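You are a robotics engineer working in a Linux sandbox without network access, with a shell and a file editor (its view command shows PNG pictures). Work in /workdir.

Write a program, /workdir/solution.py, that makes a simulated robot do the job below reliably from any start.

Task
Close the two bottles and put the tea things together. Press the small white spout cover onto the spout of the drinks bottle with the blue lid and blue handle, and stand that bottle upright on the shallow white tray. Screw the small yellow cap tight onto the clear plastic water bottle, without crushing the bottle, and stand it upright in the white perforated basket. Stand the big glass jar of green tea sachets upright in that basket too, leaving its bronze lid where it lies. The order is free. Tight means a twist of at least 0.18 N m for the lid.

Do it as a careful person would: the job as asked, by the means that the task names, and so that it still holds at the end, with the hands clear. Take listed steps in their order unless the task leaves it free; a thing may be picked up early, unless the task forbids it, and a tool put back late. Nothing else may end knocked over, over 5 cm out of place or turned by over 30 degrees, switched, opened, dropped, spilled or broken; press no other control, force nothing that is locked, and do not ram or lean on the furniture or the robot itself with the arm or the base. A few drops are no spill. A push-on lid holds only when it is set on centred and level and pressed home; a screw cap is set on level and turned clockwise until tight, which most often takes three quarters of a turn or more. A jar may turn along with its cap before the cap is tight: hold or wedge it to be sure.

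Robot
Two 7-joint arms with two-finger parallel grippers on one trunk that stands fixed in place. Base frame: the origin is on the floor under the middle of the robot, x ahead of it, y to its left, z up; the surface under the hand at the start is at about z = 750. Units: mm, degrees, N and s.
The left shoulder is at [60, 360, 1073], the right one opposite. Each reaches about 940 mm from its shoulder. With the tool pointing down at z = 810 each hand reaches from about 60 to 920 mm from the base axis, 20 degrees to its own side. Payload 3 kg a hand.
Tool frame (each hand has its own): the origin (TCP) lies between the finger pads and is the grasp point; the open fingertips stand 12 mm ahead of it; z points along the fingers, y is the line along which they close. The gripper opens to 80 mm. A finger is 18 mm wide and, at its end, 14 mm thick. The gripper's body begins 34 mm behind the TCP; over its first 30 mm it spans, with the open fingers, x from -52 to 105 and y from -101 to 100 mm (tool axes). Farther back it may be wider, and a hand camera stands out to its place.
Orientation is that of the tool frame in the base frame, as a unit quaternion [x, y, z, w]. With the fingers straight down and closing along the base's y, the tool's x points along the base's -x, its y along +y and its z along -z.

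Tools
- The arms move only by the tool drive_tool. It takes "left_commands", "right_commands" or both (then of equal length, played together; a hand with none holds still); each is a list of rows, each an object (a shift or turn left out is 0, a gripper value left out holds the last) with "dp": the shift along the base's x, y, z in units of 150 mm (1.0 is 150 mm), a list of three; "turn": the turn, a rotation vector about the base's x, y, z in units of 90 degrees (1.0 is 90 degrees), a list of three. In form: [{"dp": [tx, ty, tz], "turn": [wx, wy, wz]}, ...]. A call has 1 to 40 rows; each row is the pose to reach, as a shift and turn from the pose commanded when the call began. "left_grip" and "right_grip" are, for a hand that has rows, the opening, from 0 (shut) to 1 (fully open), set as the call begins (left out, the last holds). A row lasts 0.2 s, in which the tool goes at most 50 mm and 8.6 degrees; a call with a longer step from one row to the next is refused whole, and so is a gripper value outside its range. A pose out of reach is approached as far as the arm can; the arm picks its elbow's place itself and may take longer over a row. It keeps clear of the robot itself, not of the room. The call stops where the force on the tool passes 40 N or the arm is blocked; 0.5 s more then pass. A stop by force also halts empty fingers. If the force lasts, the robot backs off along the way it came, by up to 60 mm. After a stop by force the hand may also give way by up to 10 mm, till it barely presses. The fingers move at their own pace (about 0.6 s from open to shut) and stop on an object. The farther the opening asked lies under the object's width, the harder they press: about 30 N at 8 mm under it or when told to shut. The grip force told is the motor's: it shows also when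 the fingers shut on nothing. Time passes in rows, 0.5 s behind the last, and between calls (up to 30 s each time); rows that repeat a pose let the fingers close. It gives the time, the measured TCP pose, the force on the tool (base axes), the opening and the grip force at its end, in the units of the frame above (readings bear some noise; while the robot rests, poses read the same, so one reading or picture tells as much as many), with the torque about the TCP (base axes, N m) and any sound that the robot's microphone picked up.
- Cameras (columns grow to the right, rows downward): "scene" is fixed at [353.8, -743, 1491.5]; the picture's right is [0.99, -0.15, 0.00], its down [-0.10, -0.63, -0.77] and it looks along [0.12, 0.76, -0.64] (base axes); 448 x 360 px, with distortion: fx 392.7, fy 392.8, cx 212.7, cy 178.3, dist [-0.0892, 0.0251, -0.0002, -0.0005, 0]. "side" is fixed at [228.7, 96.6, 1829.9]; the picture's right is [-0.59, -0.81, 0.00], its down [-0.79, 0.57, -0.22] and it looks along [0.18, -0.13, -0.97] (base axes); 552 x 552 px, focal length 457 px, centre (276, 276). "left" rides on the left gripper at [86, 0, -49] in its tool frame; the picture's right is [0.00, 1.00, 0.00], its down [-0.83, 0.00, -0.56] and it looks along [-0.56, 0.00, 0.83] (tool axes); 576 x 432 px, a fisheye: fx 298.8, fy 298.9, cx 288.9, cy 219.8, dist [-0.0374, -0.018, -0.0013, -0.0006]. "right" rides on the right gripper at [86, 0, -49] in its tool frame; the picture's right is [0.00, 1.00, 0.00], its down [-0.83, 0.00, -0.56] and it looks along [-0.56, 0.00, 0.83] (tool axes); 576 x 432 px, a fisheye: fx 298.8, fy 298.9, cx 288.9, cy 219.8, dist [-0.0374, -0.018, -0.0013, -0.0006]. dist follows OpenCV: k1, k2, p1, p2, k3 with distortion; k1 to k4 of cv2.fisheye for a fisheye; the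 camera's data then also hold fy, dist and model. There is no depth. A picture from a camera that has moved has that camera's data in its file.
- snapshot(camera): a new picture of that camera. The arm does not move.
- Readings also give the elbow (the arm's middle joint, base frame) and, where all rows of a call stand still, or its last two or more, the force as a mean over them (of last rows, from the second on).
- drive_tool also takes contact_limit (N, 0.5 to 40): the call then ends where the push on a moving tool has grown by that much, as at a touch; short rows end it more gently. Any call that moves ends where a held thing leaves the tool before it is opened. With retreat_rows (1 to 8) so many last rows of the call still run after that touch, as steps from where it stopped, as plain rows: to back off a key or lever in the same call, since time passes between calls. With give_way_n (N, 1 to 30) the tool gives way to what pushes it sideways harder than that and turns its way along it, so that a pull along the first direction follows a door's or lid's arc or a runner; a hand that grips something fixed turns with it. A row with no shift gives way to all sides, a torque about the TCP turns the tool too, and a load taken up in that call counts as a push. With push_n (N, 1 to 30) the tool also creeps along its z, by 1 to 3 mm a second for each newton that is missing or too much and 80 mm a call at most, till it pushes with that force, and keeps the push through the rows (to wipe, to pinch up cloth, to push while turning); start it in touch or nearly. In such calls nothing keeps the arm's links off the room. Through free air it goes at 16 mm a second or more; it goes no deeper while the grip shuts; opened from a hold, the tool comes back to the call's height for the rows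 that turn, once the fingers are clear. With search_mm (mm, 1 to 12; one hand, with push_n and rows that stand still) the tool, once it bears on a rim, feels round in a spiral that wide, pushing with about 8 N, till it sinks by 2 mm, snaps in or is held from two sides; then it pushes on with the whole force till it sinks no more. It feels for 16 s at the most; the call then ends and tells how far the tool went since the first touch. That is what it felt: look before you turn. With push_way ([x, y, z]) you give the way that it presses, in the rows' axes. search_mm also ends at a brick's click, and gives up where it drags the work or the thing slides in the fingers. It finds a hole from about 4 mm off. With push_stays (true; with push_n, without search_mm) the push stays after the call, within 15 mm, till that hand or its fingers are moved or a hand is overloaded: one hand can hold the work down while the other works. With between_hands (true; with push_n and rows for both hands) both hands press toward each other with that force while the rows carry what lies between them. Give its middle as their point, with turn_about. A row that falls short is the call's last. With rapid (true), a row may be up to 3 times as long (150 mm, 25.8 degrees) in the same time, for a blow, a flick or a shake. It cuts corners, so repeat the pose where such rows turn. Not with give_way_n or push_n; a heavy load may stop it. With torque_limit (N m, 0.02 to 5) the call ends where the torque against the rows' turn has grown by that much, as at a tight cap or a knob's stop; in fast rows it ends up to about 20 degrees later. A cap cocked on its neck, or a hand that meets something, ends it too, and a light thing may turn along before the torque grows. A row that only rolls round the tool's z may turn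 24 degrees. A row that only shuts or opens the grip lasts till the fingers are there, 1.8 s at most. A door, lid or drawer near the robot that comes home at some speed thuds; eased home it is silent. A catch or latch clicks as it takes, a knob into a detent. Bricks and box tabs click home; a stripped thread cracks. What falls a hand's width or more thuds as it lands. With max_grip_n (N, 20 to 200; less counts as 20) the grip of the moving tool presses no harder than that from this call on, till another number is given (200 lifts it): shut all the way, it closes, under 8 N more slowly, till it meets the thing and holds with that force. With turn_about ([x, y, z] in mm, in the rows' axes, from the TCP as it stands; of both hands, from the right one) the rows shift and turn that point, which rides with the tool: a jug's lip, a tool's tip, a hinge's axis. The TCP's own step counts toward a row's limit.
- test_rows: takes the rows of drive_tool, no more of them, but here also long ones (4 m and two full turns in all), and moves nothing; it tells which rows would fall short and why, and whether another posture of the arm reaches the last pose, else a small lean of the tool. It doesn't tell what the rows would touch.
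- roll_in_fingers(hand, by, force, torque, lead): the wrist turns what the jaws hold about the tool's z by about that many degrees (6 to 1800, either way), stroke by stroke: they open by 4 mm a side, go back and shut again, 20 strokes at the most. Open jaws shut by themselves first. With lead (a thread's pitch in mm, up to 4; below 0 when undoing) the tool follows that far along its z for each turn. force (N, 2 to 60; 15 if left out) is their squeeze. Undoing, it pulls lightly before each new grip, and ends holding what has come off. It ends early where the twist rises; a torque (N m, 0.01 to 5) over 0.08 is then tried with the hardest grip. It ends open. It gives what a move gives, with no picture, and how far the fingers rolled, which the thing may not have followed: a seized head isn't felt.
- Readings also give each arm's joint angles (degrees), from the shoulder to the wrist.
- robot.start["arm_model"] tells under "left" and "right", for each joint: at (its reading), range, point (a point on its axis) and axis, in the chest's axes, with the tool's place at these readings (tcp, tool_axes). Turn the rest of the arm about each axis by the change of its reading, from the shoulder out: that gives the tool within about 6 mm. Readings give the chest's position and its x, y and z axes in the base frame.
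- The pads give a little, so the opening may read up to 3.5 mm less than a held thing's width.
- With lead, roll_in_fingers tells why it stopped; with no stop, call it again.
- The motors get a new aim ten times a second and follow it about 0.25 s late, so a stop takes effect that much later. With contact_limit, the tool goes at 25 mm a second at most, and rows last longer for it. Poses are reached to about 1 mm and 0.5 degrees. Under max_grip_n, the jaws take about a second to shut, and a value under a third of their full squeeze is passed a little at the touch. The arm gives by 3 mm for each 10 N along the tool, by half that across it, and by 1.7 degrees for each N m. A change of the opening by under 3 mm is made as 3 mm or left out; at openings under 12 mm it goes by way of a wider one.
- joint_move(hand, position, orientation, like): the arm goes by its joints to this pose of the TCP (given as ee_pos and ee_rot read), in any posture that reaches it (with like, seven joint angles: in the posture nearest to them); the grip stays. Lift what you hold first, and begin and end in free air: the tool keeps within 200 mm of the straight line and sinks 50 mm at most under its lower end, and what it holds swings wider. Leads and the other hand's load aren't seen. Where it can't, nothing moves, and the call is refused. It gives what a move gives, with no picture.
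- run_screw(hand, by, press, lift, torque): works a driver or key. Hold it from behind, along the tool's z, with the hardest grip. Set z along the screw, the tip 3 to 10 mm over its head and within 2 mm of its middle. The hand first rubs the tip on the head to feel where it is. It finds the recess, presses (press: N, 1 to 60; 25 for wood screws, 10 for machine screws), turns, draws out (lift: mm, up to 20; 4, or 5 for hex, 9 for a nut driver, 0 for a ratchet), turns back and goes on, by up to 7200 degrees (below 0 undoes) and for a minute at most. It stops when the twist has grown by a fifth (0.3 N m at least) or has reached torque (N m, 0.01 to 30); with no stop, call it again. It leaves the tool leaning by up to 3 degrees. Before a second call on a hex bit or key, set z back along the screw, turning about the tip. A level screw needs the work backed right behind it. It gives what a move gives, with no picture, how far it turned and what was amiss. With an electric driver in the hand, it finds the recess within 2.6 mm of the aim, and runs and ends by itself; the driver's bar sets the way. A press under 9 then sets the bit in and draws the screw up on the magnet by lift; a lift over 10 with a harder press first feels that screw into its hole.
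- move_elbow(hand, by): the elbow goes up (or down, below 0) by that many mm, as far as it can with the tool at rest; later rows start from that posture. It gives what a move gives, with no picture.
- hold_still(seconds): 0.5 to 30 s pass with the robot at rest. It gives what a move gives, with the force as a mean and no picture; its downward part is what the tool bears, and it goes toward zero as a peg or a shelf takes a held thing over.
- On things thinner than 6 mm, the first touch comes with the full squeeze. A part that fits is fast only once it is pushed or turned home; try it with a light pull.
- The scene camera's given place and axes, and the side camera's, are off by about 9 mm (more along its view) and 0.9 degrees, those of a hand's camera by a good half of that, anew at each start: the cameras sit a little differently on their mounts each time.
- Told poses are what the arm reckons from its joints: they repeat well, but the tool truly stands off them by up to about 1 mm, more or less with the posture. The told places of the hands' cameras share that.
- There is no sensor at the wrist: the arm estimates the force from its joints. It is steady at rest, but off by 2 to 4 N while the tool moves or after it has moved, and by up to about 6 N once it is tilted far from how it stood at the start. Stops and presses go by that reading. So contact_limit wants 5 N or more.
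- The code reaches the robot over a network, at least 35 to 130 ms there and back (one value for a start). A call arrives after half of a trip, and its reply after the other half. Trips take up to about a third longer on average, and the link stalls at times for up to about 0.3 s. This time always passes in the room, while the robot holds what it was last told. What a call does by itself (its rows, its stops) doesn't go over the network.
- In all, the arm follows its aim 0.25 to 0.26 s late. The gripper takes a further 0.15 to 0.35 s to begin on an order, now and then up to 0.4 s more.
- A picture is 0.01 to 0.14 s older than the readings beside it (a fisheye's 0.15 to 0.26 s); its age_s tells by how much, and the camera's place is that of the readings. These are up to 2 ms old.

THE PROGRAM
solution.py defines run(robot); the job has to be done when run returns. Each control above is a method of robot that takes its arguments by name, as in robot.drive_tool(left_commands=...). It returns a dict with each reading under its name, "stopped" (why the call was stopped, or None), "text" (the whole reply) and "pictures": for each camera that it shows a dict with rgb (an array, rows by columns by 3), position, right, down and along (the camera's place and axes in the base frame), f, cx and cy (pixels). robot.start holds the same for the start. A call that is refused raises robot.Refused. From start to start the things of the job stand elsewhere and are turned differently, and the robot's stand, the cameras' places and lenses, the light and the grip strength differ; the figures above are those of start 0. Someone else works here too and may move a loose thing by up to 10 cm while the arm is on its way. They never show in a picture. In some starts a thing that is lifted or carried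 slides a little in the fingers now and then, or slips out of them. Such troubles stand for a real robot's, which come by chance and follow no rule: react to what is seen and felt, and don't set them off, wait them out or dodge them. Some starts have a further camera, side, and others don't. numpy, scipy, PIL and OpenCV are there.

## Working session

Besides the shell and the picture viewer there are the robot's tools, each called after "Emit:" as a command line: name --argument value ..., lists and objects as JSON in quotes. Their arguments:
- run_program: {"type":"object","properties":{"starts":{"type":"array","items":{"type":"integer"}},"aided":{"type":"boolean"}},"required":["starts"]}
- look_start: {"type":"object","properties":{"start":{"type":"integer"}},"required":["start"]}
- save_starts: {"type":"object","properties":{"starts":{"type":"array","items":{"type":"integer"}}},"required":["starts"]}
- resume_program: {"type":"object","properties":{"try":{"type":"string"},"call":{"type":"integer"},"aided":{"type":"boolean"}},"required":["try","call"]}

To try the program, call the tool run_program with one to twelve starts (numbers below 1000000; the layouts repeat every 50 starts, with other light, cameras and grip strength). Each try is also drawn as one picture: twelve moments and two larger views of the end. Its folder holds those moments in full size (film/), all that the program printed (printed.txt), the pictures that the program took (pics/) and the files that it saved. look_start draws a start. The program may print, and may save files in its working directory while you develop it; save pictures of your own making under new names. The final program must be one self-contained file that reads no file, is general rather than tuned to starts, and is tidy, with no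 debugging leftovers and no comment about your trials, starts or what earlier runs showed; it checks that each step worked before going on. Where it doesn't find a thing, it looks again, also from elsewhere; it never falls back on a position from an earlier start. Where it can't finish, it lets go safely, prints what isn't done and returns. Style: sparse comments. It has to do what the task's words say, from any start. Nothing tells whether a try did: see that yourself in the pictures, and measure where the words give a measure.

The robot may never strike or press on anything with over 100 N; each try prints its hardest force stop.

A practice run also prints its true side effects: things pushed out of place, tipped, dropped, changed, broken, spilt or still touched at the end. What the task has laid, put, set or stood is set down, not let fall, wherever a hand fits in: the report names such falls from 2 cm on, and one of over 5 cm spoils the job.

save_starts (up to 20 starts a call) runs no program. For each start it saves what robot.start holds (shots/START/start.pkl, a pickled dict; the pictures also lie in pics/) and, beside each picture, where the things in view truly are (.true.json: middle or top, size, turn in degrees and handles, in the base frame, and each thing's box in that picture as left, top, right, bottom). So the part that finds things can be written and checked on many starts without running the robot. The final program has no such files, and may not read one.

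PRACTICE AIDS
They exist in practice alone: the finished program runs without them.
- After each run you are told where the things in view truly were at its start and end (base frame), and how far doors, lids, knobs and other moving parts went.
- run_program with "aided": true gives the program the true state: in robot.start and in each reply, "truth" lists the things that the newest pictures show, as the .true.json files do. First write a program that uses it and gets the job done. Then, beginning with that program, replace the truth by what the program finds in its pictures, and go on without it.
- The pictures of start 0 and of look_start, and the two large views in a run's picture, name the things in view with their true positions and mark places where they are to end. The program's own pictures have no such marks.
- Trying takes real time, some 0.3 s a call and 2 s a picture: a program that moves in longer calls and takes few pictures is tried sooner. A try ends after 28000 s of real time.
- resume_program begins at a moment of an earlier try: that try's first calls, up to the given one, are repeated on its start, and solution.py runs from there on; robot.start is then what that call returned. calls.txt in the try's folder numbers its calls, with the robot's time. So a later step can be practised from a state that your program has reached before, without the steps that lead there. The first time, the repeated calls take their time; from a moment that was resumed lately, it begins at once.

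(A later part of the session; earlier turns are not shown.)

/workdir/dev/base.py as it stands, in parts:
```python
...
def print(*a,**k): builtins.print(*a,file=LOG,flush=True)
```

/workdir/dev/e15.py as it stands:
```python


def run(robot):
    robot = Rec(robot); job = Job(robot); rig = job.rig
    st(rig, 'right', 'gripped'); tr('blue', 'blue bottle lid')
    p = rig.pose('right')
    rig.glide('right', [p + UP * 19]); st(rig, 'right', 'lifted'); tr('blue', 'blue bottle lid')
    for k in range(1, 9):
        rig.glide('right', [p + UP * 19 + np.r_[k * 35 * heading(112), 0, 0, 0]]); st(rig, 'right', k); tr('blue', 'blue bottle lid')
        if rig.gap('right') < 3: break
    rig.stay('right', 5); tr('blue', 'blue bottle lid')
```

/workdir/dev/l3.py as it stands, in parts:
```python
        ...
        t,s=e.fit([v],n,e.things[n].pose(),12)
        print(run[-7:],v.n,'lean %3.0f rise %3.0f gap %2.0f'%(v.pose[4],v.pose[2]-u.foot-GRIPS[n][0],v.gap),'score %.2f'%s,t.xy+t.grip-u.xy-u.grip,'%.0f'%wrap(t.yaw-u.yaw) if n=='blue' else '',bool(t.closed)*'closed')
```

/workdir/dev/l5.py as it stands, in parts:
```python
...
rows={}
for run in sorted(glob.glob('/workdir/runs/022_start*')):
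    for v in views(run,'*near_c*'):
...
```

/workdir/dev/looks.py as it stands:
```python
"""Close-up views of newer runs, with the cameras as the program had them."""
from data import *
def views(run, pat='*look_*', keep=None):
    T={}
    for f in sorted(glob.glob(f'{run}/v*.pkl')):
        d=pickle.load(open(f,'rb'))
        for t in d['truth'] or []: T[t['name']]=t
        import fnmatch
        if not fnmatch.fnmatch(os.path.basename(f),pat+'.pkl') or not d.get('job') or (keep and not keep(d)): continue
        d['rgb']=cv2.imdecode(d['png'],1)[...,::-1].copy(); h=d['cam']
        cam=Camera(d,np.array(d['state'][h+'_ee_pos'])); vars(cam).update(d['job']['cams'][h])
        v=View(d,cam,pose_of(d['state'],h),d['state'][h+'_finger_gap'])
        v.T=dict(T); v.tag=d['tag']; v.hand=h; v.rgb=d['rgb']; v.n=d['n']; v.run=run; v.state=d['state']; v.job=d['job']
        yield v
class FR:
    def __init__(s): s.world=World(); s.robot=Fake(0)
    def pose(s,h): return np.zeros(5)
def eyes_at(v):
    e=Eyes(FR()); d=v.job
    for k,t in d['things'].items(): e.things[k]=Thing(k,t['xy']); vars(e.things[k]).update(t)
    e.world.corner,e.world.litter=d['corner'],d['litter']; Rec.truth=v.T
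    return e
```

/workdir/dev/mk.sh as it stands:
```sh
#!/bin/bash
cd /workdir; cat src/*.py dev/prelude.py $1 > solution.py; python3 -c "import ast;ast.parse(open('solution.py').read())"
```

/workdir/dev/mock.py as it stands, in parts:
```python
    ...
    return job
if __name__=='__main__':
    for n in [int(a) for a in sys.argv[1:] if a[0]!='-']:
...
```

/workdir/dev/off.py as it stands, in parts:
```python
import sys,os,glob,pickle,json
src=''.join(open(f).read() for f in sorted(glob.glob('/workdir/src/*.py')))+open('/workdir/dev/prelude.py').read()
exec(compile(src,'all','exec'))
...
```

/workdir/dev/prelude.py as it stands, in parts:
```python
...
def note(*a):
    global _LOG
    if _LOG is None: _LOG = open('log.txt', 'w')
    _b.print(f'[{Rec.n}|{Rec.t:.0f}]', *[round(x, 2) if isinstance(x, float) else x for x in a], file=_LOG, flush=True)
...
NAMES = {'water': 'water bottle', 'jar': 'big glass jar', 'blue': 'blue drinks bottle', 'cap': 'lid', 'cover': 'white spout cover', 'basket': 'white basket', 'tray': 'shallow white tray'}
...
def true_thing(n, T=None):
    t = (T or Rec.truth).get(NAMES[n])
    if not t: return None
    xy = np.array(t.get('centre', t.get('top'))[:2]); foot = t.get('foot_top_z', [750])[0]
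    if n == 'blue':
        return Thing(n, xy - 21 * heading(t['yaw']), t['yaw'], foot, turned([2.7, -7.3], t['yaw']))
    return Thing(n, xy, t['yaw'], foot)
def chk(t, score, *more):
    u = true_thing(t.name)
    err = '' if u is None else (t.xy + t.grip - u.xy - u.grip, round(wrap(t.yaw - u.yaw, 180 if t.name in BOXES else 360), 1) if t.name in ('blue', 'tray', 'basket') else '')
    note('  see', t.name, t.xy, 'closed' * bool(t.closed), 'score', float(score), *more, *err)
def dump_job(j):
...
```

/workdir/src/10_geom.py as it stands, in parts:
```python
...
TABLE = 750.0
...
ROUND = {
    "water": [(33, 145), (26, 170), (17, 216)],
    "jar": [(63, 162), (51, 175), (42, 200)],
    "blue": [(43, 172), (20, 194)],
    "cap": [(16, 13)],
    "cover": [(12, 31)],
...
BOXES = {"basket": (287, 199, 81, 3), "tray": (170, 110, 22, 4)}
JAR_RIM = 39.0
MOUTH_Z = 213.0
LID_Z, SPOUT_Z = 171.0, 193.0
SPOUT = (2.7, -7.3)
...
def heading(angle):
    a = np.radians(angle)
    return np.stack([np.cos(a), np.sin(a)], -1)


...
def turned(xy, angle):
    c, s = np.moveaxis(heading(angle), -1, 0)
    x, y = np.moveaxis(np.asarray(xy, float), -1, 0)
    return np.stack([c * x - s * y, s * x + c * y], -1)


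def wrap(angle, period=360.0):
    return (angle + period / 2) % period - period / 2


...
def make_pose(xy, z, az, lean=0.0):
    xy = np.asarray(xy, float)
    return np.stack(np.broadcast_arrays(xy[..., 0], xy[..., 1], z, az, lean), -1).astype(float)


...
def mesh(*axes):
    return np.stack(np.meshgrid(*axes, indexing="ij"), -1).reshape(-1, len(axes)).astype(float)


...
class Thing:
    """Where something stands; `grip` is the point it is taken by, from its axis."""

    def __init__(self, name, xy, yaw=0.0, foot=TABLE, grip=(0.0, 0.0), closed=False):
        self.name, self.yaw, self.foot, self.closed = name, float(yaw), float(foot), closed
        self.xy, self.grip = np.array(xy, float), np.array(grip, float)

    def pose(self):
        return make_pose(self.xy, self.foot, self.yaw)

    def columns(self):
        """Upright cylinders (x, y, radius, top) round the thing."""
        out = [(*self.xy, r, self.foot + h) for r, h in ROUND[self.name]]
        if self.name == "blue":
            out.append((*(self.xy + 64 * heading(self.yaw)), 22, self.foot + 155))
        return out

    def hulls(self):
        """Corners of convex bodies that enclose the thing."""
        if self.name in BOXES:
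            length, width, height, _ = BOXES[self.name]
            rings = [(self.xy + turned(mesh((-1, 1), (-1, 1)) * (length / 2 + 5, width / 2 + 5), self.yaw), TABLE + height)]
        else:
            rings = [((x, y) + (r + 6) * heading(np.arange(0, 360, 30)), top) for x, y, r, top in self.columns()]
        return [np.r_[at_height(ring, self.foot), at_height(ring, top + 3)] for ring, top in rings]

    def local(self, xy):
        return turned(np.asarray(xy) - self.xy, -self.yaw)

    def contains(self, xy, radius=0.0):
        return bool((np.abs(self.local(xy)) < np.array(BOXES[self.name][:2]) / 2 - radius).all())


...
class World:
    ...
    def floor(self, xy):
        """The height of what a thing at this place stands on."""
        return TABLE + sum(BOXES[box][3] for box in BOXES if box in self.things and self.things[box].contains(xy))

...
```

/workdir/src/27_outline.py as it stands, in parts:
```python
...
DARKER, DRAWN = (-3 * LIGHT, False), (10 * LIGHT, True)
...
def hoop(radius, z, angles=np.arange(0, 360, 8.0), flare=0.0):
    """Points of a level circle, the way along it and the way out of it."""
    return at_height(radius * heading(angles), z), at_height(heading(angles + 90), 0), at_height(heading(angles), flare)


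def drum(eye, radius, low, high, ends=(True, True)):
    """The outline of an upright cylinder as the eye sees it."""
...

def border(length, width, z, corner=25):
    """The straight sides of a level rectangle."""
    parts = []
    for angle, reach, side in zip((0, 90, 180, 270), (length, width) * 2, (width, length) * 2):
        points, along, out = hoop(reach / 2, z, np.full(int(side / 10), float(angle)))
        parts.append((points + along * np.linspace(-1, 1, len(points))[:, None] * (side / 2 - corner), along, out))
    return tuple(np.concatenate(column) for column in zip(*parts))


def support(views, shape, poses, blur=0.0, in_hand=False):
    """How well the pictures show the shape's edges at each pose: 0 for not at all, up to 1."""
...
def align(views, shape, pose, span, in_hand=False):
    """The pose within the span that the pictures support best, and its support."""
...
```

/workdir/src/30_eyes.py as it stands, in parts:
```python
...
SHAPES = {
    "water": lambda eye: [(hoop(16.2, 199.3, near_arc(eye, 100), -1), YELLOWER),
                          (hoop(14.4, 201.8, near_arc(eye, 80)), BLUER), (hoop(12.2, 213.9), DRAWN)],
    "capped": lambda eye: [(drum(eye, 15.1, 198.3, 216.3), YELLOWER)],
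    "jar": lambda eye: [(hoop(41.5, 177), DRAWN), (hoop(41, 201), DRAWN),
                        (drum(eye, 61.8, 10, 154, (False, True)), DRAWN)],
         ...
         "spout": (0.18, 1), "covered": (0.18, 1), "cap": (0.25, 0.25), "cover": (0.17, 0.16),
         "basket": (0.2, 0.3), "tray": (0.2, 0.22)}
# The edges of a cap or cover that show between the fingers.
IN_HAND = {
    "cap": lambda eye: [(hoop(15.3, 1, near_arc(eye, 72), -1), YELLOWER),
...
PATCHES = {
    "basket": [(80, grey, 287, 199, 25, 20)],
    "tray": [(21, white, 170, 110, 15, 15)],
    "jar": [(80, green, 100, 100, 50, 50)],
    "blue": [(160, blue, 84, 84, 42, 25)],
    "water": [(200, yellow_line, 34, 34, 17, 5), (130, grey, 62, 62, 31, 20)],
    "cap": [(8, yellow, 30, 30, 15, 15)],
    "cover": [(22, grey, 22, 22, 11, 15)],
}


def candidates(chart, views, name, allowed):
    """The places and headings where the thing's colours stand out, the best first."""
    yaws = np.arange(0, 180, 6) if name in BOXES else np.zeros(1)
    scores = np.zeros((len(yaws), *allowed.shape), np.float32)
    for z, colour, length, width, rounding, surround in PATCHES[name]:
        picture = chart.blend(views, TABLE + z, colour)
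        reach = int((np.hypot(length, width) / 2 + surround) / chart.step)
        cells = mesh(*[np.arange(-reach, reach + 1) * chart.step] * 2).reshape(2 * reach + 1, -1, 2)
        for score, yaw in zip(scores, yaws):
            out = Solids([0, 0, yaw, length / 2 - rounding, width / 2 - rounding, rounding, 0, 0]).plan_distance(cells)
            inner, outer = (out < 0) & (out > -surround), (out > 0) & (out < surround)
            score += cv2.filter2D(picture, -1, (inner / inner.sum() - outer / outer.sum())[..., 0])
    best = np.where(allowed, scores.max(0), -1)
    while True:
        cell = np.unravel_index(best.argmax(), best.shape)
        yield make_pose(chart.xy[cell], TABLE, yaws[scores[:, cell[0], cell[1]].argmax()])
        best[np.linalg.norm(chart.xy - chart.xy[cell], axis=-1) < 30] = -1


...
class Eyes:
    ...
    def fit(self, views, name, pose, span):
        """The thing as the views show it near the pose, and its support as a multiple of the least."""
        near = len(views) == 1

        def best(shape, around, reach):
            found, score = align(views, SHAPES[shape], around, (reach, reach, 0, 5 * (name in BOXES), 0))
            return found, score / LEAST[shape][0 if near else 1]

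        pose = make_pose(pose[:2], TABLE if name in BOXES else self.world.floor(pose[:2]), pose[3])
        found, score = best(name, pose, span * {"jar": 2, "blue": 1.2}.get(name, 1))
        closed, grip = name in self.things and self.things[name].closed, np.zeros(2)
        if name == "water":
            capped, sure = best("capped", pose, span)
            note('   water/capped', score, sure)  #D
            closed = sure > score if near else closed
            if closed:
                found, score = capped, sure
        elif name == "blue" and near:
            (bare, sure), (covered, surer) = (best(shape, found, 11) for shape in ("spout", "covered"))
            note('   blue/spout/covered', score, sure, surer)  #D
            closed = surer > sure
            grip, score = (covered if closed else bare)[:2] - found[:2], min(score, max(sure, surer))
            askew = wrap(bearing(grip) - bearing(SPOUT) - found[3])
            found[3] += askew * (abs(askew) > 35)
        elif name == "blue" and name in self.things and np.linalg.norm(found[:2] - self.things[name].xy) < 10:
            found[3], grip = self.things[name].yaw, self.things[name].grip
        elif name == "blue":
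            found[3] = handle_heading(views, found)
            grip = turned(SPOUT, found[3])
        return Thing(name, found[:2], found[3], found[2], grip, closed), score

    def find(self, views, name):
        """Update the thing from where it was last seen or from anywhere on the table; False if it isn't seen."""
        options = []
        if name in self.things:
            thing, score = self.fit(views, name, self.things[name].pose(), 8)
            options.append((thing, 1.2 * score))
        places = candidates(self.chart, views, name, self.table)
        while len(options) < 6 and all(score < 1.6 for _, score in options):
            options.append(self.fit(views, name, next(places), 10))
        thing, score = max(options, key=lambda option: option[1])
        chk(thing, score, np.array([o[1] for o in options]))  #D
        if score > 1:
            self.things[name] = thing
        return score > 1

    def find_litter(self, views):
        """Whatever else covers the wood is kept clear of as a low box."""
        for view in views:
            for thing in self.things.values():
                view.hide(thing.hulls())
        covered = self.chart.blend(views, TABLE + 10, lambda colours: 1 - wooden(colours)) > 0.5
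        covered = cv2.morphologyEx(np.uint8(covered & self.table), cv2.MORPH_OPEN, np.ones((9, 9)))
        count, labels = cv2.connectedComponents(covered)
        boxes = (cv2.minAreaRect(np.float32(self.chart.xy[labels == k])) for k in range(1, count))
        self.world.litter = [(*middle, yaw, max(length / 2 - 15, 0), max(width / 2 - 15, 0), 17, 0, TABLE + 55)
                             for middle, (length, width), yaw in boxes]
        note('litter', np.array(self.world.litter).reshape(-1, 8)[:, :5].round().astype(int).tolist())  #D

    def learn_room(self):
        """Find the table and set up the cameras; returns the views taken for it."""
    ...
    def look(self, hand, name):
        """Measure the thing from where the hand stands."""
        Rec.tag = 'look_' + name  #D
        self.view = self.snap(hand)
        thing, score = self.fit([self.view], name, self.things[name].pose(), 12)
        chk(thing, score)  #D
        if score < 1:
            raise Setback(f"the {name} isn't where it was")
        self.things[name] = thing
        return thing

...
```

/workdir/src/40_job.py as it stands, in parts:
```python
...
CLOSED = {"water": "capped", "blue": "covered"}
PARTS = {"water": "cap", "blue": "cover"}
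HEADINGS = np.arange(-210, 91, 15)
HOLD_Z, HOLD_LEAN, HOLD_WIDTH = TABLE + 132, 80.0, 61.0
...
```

Emit:
resume_program --try "021_start19" --call 155 --aided true

```text
start 19: the program crashed; ended at 418 s after 0 calls; force stops 0; side effects: drink bottle/cap is still touched; picture: runs/023_start19/film.png
truly, at the start (base frame, mm): blue bottle lid middle [633.0, -270.0, 920.0], turned -110.0 degrees; water bottle middle [779.0, 160.0, 856.0], turned 64.0 degrees; blue drinks bottle middle [625.0, -288.0, 831.0], turned -110.0 degrees; shallow white tray middle [392.0, 119.0, 761.0], turned -59.0 degrees; white basket top [331.0, -170.0, 753.0], turned -13.0 degrees; big glass jar middle [655.0, -89.0, 850.0], turned -90.0 degrees; tall carton inner long flap middle [726.0, 341.0, 1288.0], turned to 168.3 degrees (shut 0.0, open 175.0); tea sachet middle [623.0, -93.0, 822.0], turned -79.0 degrees; tea sachet middle [666.0, -117.0, 818.0], turned 31.0 degrees; tea sachet middle [651.0, -94.0, 821.0], turned 79.0 degrees; tea sachet middle [612.0, -77.0, 819.0], turned 79.0 degrees; green bag of rice crackers middle [695.0, -570.0, 1145.0], turned -88.0 degrees; tea sachet middle [678.0, -97.0, 819.0], turned 25.0 degrees; tea sachet middle [675.0, -85.0, 817.0], turned 34.0 degrees; tea sachet middle [648.0, -56.0, 818.0], turned -154.0 degrees; controller thumb stick middle [588.0, -430.0, 802.0], turned to 0.0 degrees (shut 0.0, open 22.0)
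truly, at the end (base frame, mm): blue bottle lid middle [633.0, -270.0, 920.0], turned -110.0 degrees; water bottle middle [266.0, -155.0, 859.0], turned 139.0 degrees; blue drinks bottle middle [625.0, -288.0, 831.0], turned -110.0 degrees; shallow white tray middle [392.0, 119.0, 761.0], turned -59.0 degrees; white basket top [331.0, -170.0, 753.0], turned -13.0 degrees; big glass jar middle [375.0, -179.0, 853.0], turned -87.0 degrees; controller menu button middle [579.0, -409.0, 796.0], slid to -0.0 (shut 0.0, open 1.0); controller thumb stick middle [588.0, -430.0, 802.0], turned to 0.0 degrees (shut 0.0, open 22.0); controller power button middle [568.0, -421.0, 796.0], slid to -0.0 (shut 0.0, open 1.0); bronze jar lid middle [770.0, -250.0, 760.0], turned -90.0 degrees; game controller middle [539.0, -424.0, 773.0], turned -88.0 degrees; controller grip button middle [529.0, -418.0, 770.0], slid to -0.0 (shut 0.0, open 3.0); tea sachet middle [398.0, -188.0, 821.0], turned 23.0 degrees; tea sachet middle [386.0, -207.0, 820.0], turned 27.0 degrees; tea sachet middle [392.0, -175.0, 819.0], turned 38.0 degrees; tea sachet middle [375.0, -174.0, 823.0], turned 82.0 degrees
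truly, parts that move: tall carton inner long flap turns from 0 (shut) to 175 (open) degrees: 168.3 at the start, 168.3 to 168.3 on the way, 168.3 at the end; controller thumb stick turns from 0 (shut) to 22 (open) degrees: 0 at the start, 0 to 0 on the way, 0 at the end; tall carton near short flap turns from 0 (shut) to 175 (open) degrees: -0 at the start, -0 to -0 on the way, -0 at the end; controller grip button slides from 0 (shut) to 3 (open) mm: -0 at the start, -0 to -0 on the way, -0 at the end; controller menu button slides from 0 (shut) to 1 (open) mm: -0 at the start, -0 to -0 on the way, -0 at the end; controller power button slides from 0 (shut) to 1 (open) mm: -0 at the start, -0 to -0 on the way, -0 at the end
Traceback (most recent call last):
  File "solution.py", line 1675, in run
    robot = Rec(robot); job = Job(robot); rig = job.rig
                              ~~~^^^^^^^
  File "solution.py", line 1140, in __init__
    self.eyes = Eyes(self.rig)
                ~~~~^^^^^^^^^^
  File "solution.py", line 943, in __init__
    self.cameras = {h: Camera(rig.robot.start["pictures"][h], rig.pose(h)[:3]) for h in HANDS}
                              ~~~~~~~~~~~~~~~~~~~~~~~~~~~^^^
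KeyError: 'left'
```

```bash
cd /workdir; sed -i 's/job = Job(robot); rig = job.rig/rig = Rig(robot, World())/' dev/e15.py; dev/mk.sh dev/e15.py
```

```text
(no output)
```

Emit:
resume_program --try "021_start19" --call 155 --aided true

```text
start 19: the program ran to its end; ended at 435 s after 10 calls; force stops 0; side effects: drink bottle/cap is still touched; picture: runs/024_start19/film.png
truly, at the start (base frame, mm): blue bottle lid middle [633.0, -270.0, 920.0], turned -110.0 degrees; water bottle middle [779.0, 160.0, 856.0], turned 64.0 degrees; blue drinks bottle middle [625.0, -288.0, 831.0], turned -110.0 degrees; shallow white tray middle [392.0, 119.0, 761.0], turned -59.0 degrees; white basket top [331.0, -170.0, 753.0], turned -13.0 degrees; big glass jar middle [655.0, -89.0, 850.0], turned -90.0 degrees; tall carton inner long flap middle [726.0, 341.0, 1288.0], turned to 168.3 degrees (shut 0.0, open 175.0); tea sachet middle [623.0, -93.0, 822.0], turned -79.0 degrees; tea sachet middle [666.0, -117.0, 818.0], turned 31.0 degrees; tea sachet middle [651.0, -94.0, 821.0], turned 79.0 degrees; tea sachet middle [612.0, -77.0, 819.0], turned 79.0 degrees; green bag of rice crackers middle [695.0, -570.0, 1145.0], turned -88.0 degrees; tea sachet middle [678.0, -97.0, 819.0], turned 25.0 degrees; tea sachet middle [675.0, -85.0, 817.0], turned 34.0 degrees; tea sachet middle [648.0, -56.0, 818.0], turned -154.0 degrees; controller thumb stick middle [588.0, -430.0, 802.0], turned to 0.0 degrees (shut 0.0, open 22.0)
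truly, at the end (base frame, mm): blue bottle lid middle [529.0, -10.0, 939.0], turned -110.0 degrees; water bottle middle [266.0, -155.0, 859.0], turned 139.0 degrees; blue drinks bottle middle [520.0, -28.0, 850.0], turned -110.0 degrees; shallow white tray middle [392.0, 119.0, 761.0], turned -59.0 degrees; big glass jar middle [375.0, -179.0, 853.0], turned -87.0 degrees; white spout cover middle [476.0, -1.0, 765.0], turned -80.0 degrees; tea sachet middle [366.0, -147.0, 821.0], turned -148.0 degrees; tea sachet middle [392.0, -175.0, 819.0], turned 38.0 degrees; tea sachet middle [398.0, -188.0, 821.0], turned 23.0 degrees; tea sachet middle [375.0, -174.0, 823.0], turned 82.0 degrees; tea sachet middle [386.0, -207.0, 820.0], turned 27.0 degrees; tea sachet middle [342.0, -181.0, 825.0], turned -83.0 degrees; tea sachet middle [330.0, -169.0, 822.0], turned 76.0 degrees; lid middle [266.0, -155.0, 963.0], turned 33.0 degrees; white plastic basket middle [331.0, -170.0, 790.0], turned -13.0 degrees; pink phone middle [589.0, 251.0, 755.0], turned -87.0 degrees
truly, parts that move: tall carton inner long flap turns from 0 (shut) to 175 (open) degrees: 168.3 at the start, 168.3 to 168.3 on the way, 168.3 at the end; controller thumb stick turns from 0 (shut) to 22 (open) degrees: 0 at the start, 0 to 0 on the way, 0 at the end; controller menu button slides from 0 (shut) to 1 (open) mm: -0 at the start, -0 to -0 on the way, -0 at the end; controller power button slides from 0 (shut) to 1 (open) mm: -0 at the start, -0 to -0 on the way, -0 at the end; controller grip button slides from 0 (shut) to 3 (open) mm: -0 at the start, -0 to -0 on the way, -0 at the end
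```

```bash
cd /workdir; cut -c1-170 runs/024_start19/log.txt
```

```text
[0|418] gripped right [ 626.  -269.   936.1   30.1    0. ] F [0.9, 1.4, 0.3] M [-0.06, -0.04, -0.12] gap 10.9 gf 21.4 q [-35  20  46 121 -20  47  -7] 
[0|418]     T blue [625.0, -288.0, 831.0] yaw -110.0 tilt 0 [750.0, 912.0]
[0|418]     T blue bottle lid [633.0, -270.0, 920.0] yaw -110.0 tilt 0 [897.0, 943.0]
[1|419] lifted right [ 626.  -269.6  954.6   30.1    0. ] F [-1.0, 0.7, -6.4] M [0.03, -0.05, -0.17] gap 10.9 gf 20.6 q [-36  18  47 120 -17  49  -9] 
[1|419]     T blue [625.0, -288.0, 849.0] yaw -110.0 tilt 0 [768.0, 931.0]
[1|419]     T blue bottle lid [633.0, -270.0, 939.0] yaw -110.0 tilt 0 [915.0, 962.0]
[2|421] 1 right [ 612.7 -236.1  954.9   30.1    0. ] F [0.4, -1.1, -4.8] M [0.21, 0.02, -0.1] gap 10.9 gf 20.9 q [-34  17  48 122 -17  48  -6] 
[2|421]     T blue [612.0, -255.0, 850.0] yaw -110.0 tilt 0 [769.0, 931.0]
[2|421]     T blue bottle lid [620.0, -237.0, 939.0] yaw -110.0 tilt 0 [916.0, 962.0]
[3|423] 2 right [ 600.2 -204.4  955.3   30.1    0. ] F [0.6, -1.7, -5.0] M [0.18, 0.03, -0.14] gap 10.9 gf 21.3 q [-31  16  49 123 -17  48  -2] 
[3|423]     T blue [600.0, -224.0, 850.0] yaw -110.0 tilt 0 [769.0, 932.0]
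[3|423]     T blue bottle lid [607.0, -205.0, 939.0] yaw -110.0 tilt 0 [916.0, 963.0]
[4|424] 3 right [ 586.6 -171.5  955.6   30.1   -0.1] F [0.8, -1.1, -4.5] M [0.14, 0.12, -0.15] gap 10.9 gf 21.0 q [-30  16  52 123 -17  48   1] 
[4|424]     T blue [585.0, -190.0, 850.0] yaw -110.0 tilt 0 [769.0, 932.0]
[4|424]     T blue bottle lid [593.0, -172.0, 940.0] yaw -110.0 tilt 0 [916.0, 963.0]
[5|426] 4 right [ 574.  -138.8  955.1   30.1   -0.1] F [-0.2, -0.7, -4.3] M [0.15, 0.01, -0.17] gap 10.9 gf 21.4 q [-27  16  52 123 -18  48   6] 
[5|426]     T blue [573.0, -158.0, 850.0] yaw -110.0 tilt 0 [769.0, 931.0]
[5|426]     T blue bottle lid [581.0, -140.0, 939.0] yaw -110.0 tilt 0 [916.0, 962.0]
[6|428] 5 right [ 559.7 -107.   955.    30.1   -0. ] F [0.8, -1.9, -5.1] M [0.29, 0.02, -0.16] gap 10.9 gf 20.9 q [-24  17  52 123 -18  48   9] 
[6|428]     T blue [559.0, -125.0, 850.0] yaw -110.0 tilt 0 [768.0, 931.0]
[6|428]     T blue bottle lid [567.0, -108.0, 939.0] yaw -110.0 tilt 0 [916.0, 962.0]
[7|430] 6 right [547.7 -74.2 955.3  30.1   0.1] F [0.8, -1.2, -4.6] M [0.09, 0.06, -0.08] gap 10.9 gf 21.0 q [-20  18  52 122 -19  48  13] 
[7|430]     T blue [547.0, -93.0, 850.0] yaw -110.0 tilt 0 [769.0, 931.0]
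[7|430]     T blue bottle lid [555.0, -75.0, 939.0] yaw -110.0 tilt 0 [916.0, 962.0]
[8|432] 7 right [533.8 -41.7 954.9  30.1   0.1] F [0.1, -2.0, -4.8] M [0.19, 0.03, 0.01] gap 10.9 gf 20.6 q [-16  19  52 120 -20  49  18] 
[8|432]     T blue [533.0, -61.0, 850.0] yaw -110.0 tilt 0 [769.0, 931.0]
[8|432]     T blue bottle lid [541.0, -42.0, 939.0] yaw -110.0 tilt 0 [916.0, 962.0]
[9|433] 8 right [521.9  -9.4 955.2  30.1  -0. ] F [0.8, -1.0, -5.5] M [0.1, 0.07, -0.22] gap 10.9 gf 21.8 q [-13  22  53 118 -22  50  22] 
[9|433]     T blue [520.0, -28.0, 850.0] yaw -110.0 tilt 1 [768.0, 932.0]
[9|433]     T blue bottle lid [529.0, -10.0, 939.0] yaw -110.0 tilt 1 [916.0, 963.0]
[10|435]     T blue [520.0, -28.0, 850.0] yaw -110.0 tilt 1 [768.0, 932.0]
[10|435]     T blue bottle lid [529.0, -10.0, 939.0] yaw -110.0 tilt 1 [916.0, 963.0]
```

```bash
cd /workdir; python3 - <<'EOF'
def sub(f,a,b,n=1):
    s=open(f).read(); assert s.count(a)>=1,(f,a); open(f,'w').write(s.replace(a,b,n))
G='src/10_geom.py'; R='src/20_rig.py'; J='src/40_job.py'; E='src/30_eyes.py'; O='src/27_outline.py'
sub(G,'''JAR_RIM = 39.0
''','''# How far up its axis a thing is taken when it lies on its side.
WAIST = {"water": 210.0, "blue": 186.0, "cap": 6.5, "cover": 15.5}
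PARTS = {"water": "cap", "blue": "cover"}
JAR_RIM = 39.0
''')
sub(J,'''PARTS = {"water": "cap", "blue": "cover"}
''','')
sub(G,'''    """Where something stands; `grip` is the point it is taken by, from its axis."""

    def __init__(self, name, xy, yaw=0.0, foot=TABLE, grip=(0.0, 0.0), closed=False):
        self.name, self.yaw, self.foot, self.closed = name, float(yaw), float(foot), closed
        self.xy, self.grip = np.array(xy, float), np.array(grip, float)

    def pose(self):
        return make_pose(self.xy, self.foot, self.yaw)

    def columns(self):
        """Upright cylinders (x, y, radius, top) round the thing."""
''','''    """Where something stands; `grip` is the point it is taken by, from its axis.

    A tilt of 180 is upside down. At 90 it lies with its waist at xy and its top toward yaw.
    """

    def __init__(self, name, xy, yaw=0.0, foot=TABLE, grip=(0.0, 0.0), closed=False, tilt=0):
        self.name, self.yaw, self.foot, self.closed, self.tilt = name, float(yaw), float(foot), closed, tilt
        self.xy, self.grip = np.array(xy, float), np.array(grip, float)

    def pose(self):
        if self.tilt == 90:
            return make_pose(self.xy, self.foot + ROUND[self.name][0][0], self.yaw, -90)
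        return make_pose(self.xy, self.foot, self.yaw)

    def columns(self):
        """Upright cylinders (x, y, radius, top) round the thing."""
        if self.tilt == 90:
            radii, tops = np.array(ROUND[self.name], float).T
            inset = np.minimum(radii, np.diff(tops, prepend=0) / 2)
            out = [(z, 0, r, radii[0] + r) for r, low, high in zip(radii, np.r_[0, tops[:-1]] + inset, tops - inset)
                   for z in np.linspace(low, high, 4)]
            out += [(z, y, 28, 45) for z, y in mesh((60, 115), (-55, 55)) if self.name == "blue"]
            return [(*self.xy + turned((z - WAIST[self.name], y), self.yaw), r, self.foot + h) for z, y, r, h in out]
''')
sub(O,'''def border(''','''def lowered(shape, depth):
    """The same shape about a point so far up its axis."""
    shift = np.array([0, 0, depth])
    return lambda eye: [((points - shift, along, out), measure) for (points, along, out), measure in shape(eye + shift)]


def border(''')
sub(E,'''# The edges of a cap or cover that show between''','''# Things on their sides: (their edges, the least support, where along the axis their colour shows).
LYING = {
    "water": (lambda eye: SHAPES["capped"](eye) + [(drum(eye, 31, 20, 140, (False, False)), DRAWN)], 0.22, 210),
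    "blue": (lambda eye: SHAPES["blue"](eye) + [(drum(eye, 41, 10, 130, (False, False)), DRAWN)], 0.2, 150),
    "cap": (SHAPES["cap"], 0.25, 6.5),
    "cover": (SHAPES["cover"], 0.17, 15.5),
}
# The hollow that a cap or cover shows when it is upside down.
HOLLOW = {"cap": lambda eye: [(hoop(13.3, 13), DARKER)], "cover": lambda eye: [(hoop(7.2, 31), DARKER)]}
# The edges of a cap or cover that show between''')
sub(E,'''    "cover": [(22, grey, 22, 22, 11, 15)],
}
''','''    "cover": [(22, grey, 22, 22, 11, 15)],
}
LYING_PATCHES = {
    "water": [(35, yellow, 26, 26, 13, 15)],
    "blue": [(55, blue, 64, 64, 32, 32)],
    "cap": [(15, yellow, 24, 24, 12, 15)],
    "cover": [(14, grey, 26, 26, 13, 15)],
}
''')
sub(E,'''def candidates(chart, views, name, allowed):
    """The places and headings where the thing's colours stand out, the best first."""
    yaws = np.arange(0, 180, 6) if name in BOXES else np.zeros(1)
''','''def candidates(chart, views, patches, allowed):
    """The places and headings where the patches of colour stand out, the best first."""
    yaws = np.arange(0, 180, 6) if patches[0][2] != patches[0][3] else np.zeros(1)
''')
sub(E,'in PATCHES[name]:','in patches:')
sub(E,'''            grip = turned(SPOUT, found[3])
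        return Thing(name, found[:2], found[3], found[2], grip, closed), score
''','''            grip = turned(SPOUT, found[3])
        elif name in HOLLOW and near:
            hollow = align(views, HOLLOW[name], found, (1.5, 1.5, 0, 0, 0))[1]
            note('   hollow', float(hollow))  #D
            tilt = 180 * (hollow > 0.25)
        return Thing(name, found[:2], found[3], found[2], grip, closed, tilt), score

    def fit_lying(self, views, name, xy, span):
        """The same for a thing on its side whose colour shows near xy."""
        edges, least, patch = LYING[name]
        shape, known = lowered(edges, WAIST[name]), self.things.get(name)
        foot, shifts = self.world.floor(xy), mesh(*[np.linspace(-span, span, 7)] * 2)
        guesses = []
        for yaw in np.arange(0, 360, 10):
            poses = Thing(name, xy + shifts + (WAIST[name] - patch) * heading(yaw), yaw, foot, tilt=90).pose()
            scores = support(views, shape, poses, span / 3)
            guesses.append((scores.max(), poses[scores.argmax()]))
        guesses.sort(key=lambda guess: -guess[0])
        found, score = max((align(views, shape, pose, (5, 5, 0, 10, 0)) for _, pose in guesses[:3]), key=lambda f: f[1])
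        if known and name in HOLLOW:
            found[3] = known.yaw + wrap(found[3] - known.yaw, 180)
        return Thing(name, found[:2], found[3], foot, closed=known and known.closed, tilt=90), score / least

    def refit(self, views, name, span):
        """The thing near where it was last seen; a cap or cover may have rolled over."""
        known = self.things[name]
        options = [] if known.tilt == 90 and name in PARTS else [self.fit(views, name, known.pose(), span)]
        if known.tilt == 90 or (name in HOLLOW and options[0][1] < SURE):
            xy = known.xy + (LYING[name][2] - WAIST[name]) * heading(known.yaw)
            options.append(self.fit_lying(views, name, xy, span))
        return max(options, key=lambda option: option[1])
''')
sub(E,'''        closed, grip = name in self.things and self.things[name].closed, np.zeros(2)
''','''        known, grip = self.things.get(name), np.zeros(2)
        stayed = known and known.tilt != 90 and np.linalg.norm(found[:2] - known.xy) < 10
        closed, tilt = known and known.closed, known.tilt if stayed else 0
''')
sub(E,'''        elif name == "blue" and name in self.things and np.linalg.norm(found[:2] - self.things[name].xy) < 10:
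            found[3], grip = self.things[name].yaw, self.things[name].grip
''','''        elif name == "blue" and stayed:
            found[3], grip = known.yaw, known.grip
''')
sub(E,'''            thing, score = self.fit(views, name, self.things[name].pose(), 8)
            options.append((thing, 1.2 * score))
        places = candidates(self.chart, views, name, self.table)
        while len(options) < 6 and all(score < 1.6 for _, score in options):
            options.append(self.fit(views, name, next(places), 10))
''','''            thing, score = self.refit(views, name, 8)
            options.append((thing, 1.2 * score))
        for pose in islice(candidates(self.chart, views, PATCHES[name], self.table), 6):
            if all(score < SURE for _, score in options):
                options.append(self.fit(views, name, pose, 10))
        if name in LYING and all(score < SURE for _, score in options):
            options += [self.fit_lying(views, name, pose[:2], 15)
                        for pose in islice(candidates(self.chart, views, LYING_PATCHES[name], self.table), 3)]
''')
sub(E,'''        thing, score = self.fit([self.view], name, self.things[name].pose(), 12)
''','''        thing, score = self.refit([self.view], name, 12)
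''')
sub(E,'''"basket": (0.2, 0.3), "tray": (0.2, 0.22)}
''','''"basket": (0.2, 0.3), "tray": (0.2, 0.22)}
SURE = 1.6
''')
sub('dev/prelude.py',"""    return Thing(n, xy, t['yaw'], foot)
""","""    return Thing(n, xy, t['yaw'], foot, tilt=round(t.get('tilt', 0) / 90) * 90)
""")
sub('dev/prelude.py',"""'closed' * bool(t.closed), 'score'""","""'closed' * bool(t.closed), f'TILT {t.tilt} yaw {t.yaw:.0f}' * bool(t.tilt), 'score'""")
EOF
cd dev; cat > l6.py <<'EOF'
from looks import *
import off,time
off.note=lambda *a:None
off.chk=lambda t,s,*m:print('     ',t.name,t.xy,'tilt',t.tilt,'yaw %.0f'%t.yaw,'score %.2f'%s,*m)
def groups(run):
    g=[]
    for v in views(run,'*survey'):
        if g and (v.n-g[-1].n>9 or (v.hand=='left' and g[-1].hand=='right')): yield g; g=[]
        g.append(v)
    yield g
def setup(g):
    e=eyes_at(g[-1]); sh=e.chart.xy.shape[:2]; e.table=np.unpackbits(g[-1].job['table'])[:sh[0]*sh[1]].reshape(sh)>0
    return e
if __name__=='__main__':
  for run in sys.argv[1:]:
    run='/workdir/runs/'+run; seen=set()
    G=[g for g in groups(run) if g[-1].job['table'] is not None]
    for g in G:
        for n in ('cap','cover','blue','water'):
            t=g[-1].T[NAMES[n]]; key=(n,*t['centre'])
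            if t.get('tilt',0)>45 and key not in seen and t['centre'][2]<800:
                seen.add(key); e=setup(g); t0=time.time()
                print(run[-7:],g[0].n,len(g),n,t['centre'],t['tilt'],t['yaw'],g[-1].T['blue bottle lid']['centre'] if n=='blue' else '')
                if n in HOLLOW: e.things.pop(n,None)
                e.find(g,n); print('      %.1fs'%(time.time()-t0))
EOF
python3 l6.py 022_start53 022_start55 022_start58 022_start64 022_start70 022_start74 021_start19
```

```text
start53 210 6 cover [721.0, 102.0, 762.0] 90 -119.0 
      cover [721.1  102.58] tilt 90 yaw 151 score 1.96 [ 0.88  0.82  0.38  0.3   0.47 -0.26  1.96  1.11  0.67]
      2.8s
start53 394 6 blue [603.0, 3.0, 782.0] 88 74.0 [684.0, -36.0, 796.0]
      blue [699.38 -42.36] tilt 90 yaw 345 score 1.78 [-0.42 -0.07 -0.05 -0.24 -0.36 -0.11 -0.15  1.78  0.63  1.78]
      3.8s
start55 101 6 cap [584.0, 192.0, 756.0] 180 -6.0 
      cap [583.75 192.34] tilt 0 yaw 0 score 2.26 [2.26]
      0.2s
start55 134 6 cover [307.0, 21.0, 762.0] 90 -70.0 
      cover [306.54  21.9 ] tilt 90 yaw 203 score 1.58 [ 0.84  1.02  0.59 -0.04  0.76  0.47  1.58  1.14  0.76]
      2.4s
start58 143 6 cover [632.0, 15.0, 762.0] 90 -15.0 
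      cover [632.19  15.94] tilt 0 yaw 0 score 1.81 [1.81]
      0.2s
start58 179 6 cover [660.0, 169.0, 765.0] 180 52.0 
      cover [660.   168.44] tilt 0 yaw 0 score 2.26 [2.26]
      0.2s
start58 210 6 cover [671.0, 92.0, 765.0] 180 -10.0 
      cover [671.09  91.72] tilt 0 yaw 0 score 2.09 [2.09]
      0.2s
start64 73 6 cap [545.0, 7.0, 756.0] 180 -5.0 
      cap [545.     6.41] tilt 0 yaw 0 score 2.42 [2.42]
      0.2s
start64 146 6 cover [821.0, 76.0, 762.0] 90 -77.0 
      cover [822.18  76.51] tilt 90 yaw 193 score 2.72 [0.86 0.9  0.56 0.68 0.35 0.52 2.72 1.05 0.92]
      2.6s
start70 175 6 cover [448.0, 72.0, 765.0] 180 -124.0 
      cover [447.81  72.5 ] tilt 0 yaw 0 score 2.55 [2.55]
      0.2s
start70 364 6 blue [620.0, -32.0, 782.0] 88 -59.0 [688.0, 28.0, 794.0]
      blue [699.89  38.  ] tilt 90 yaw 31 score 1.84 [-0.48 -0.02  0.15 -0.18 -0.22 -0.21 -0.07  1.84  0.57  1.82]
      3.2s
start74 72 6 cap [621.0, 188.0, 756.0] 180 20.0 
      cap [620.47 188.59] tilt 0 yaw 0 score 2.11 [2.11]
      0.2s
start19 162 5 blue [598.0, -268.0, 782.0] 88 -165.0 [636.0, -350.0, 794.0]
      blue [ 640.15 -365.75] tilt 90 yaw 284 score 1.77 [-0.17 -0.08 -0.27 -0.17 -0.12 -0.2  -0.21  1.77  0.47  1.77]
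      2.7s
```

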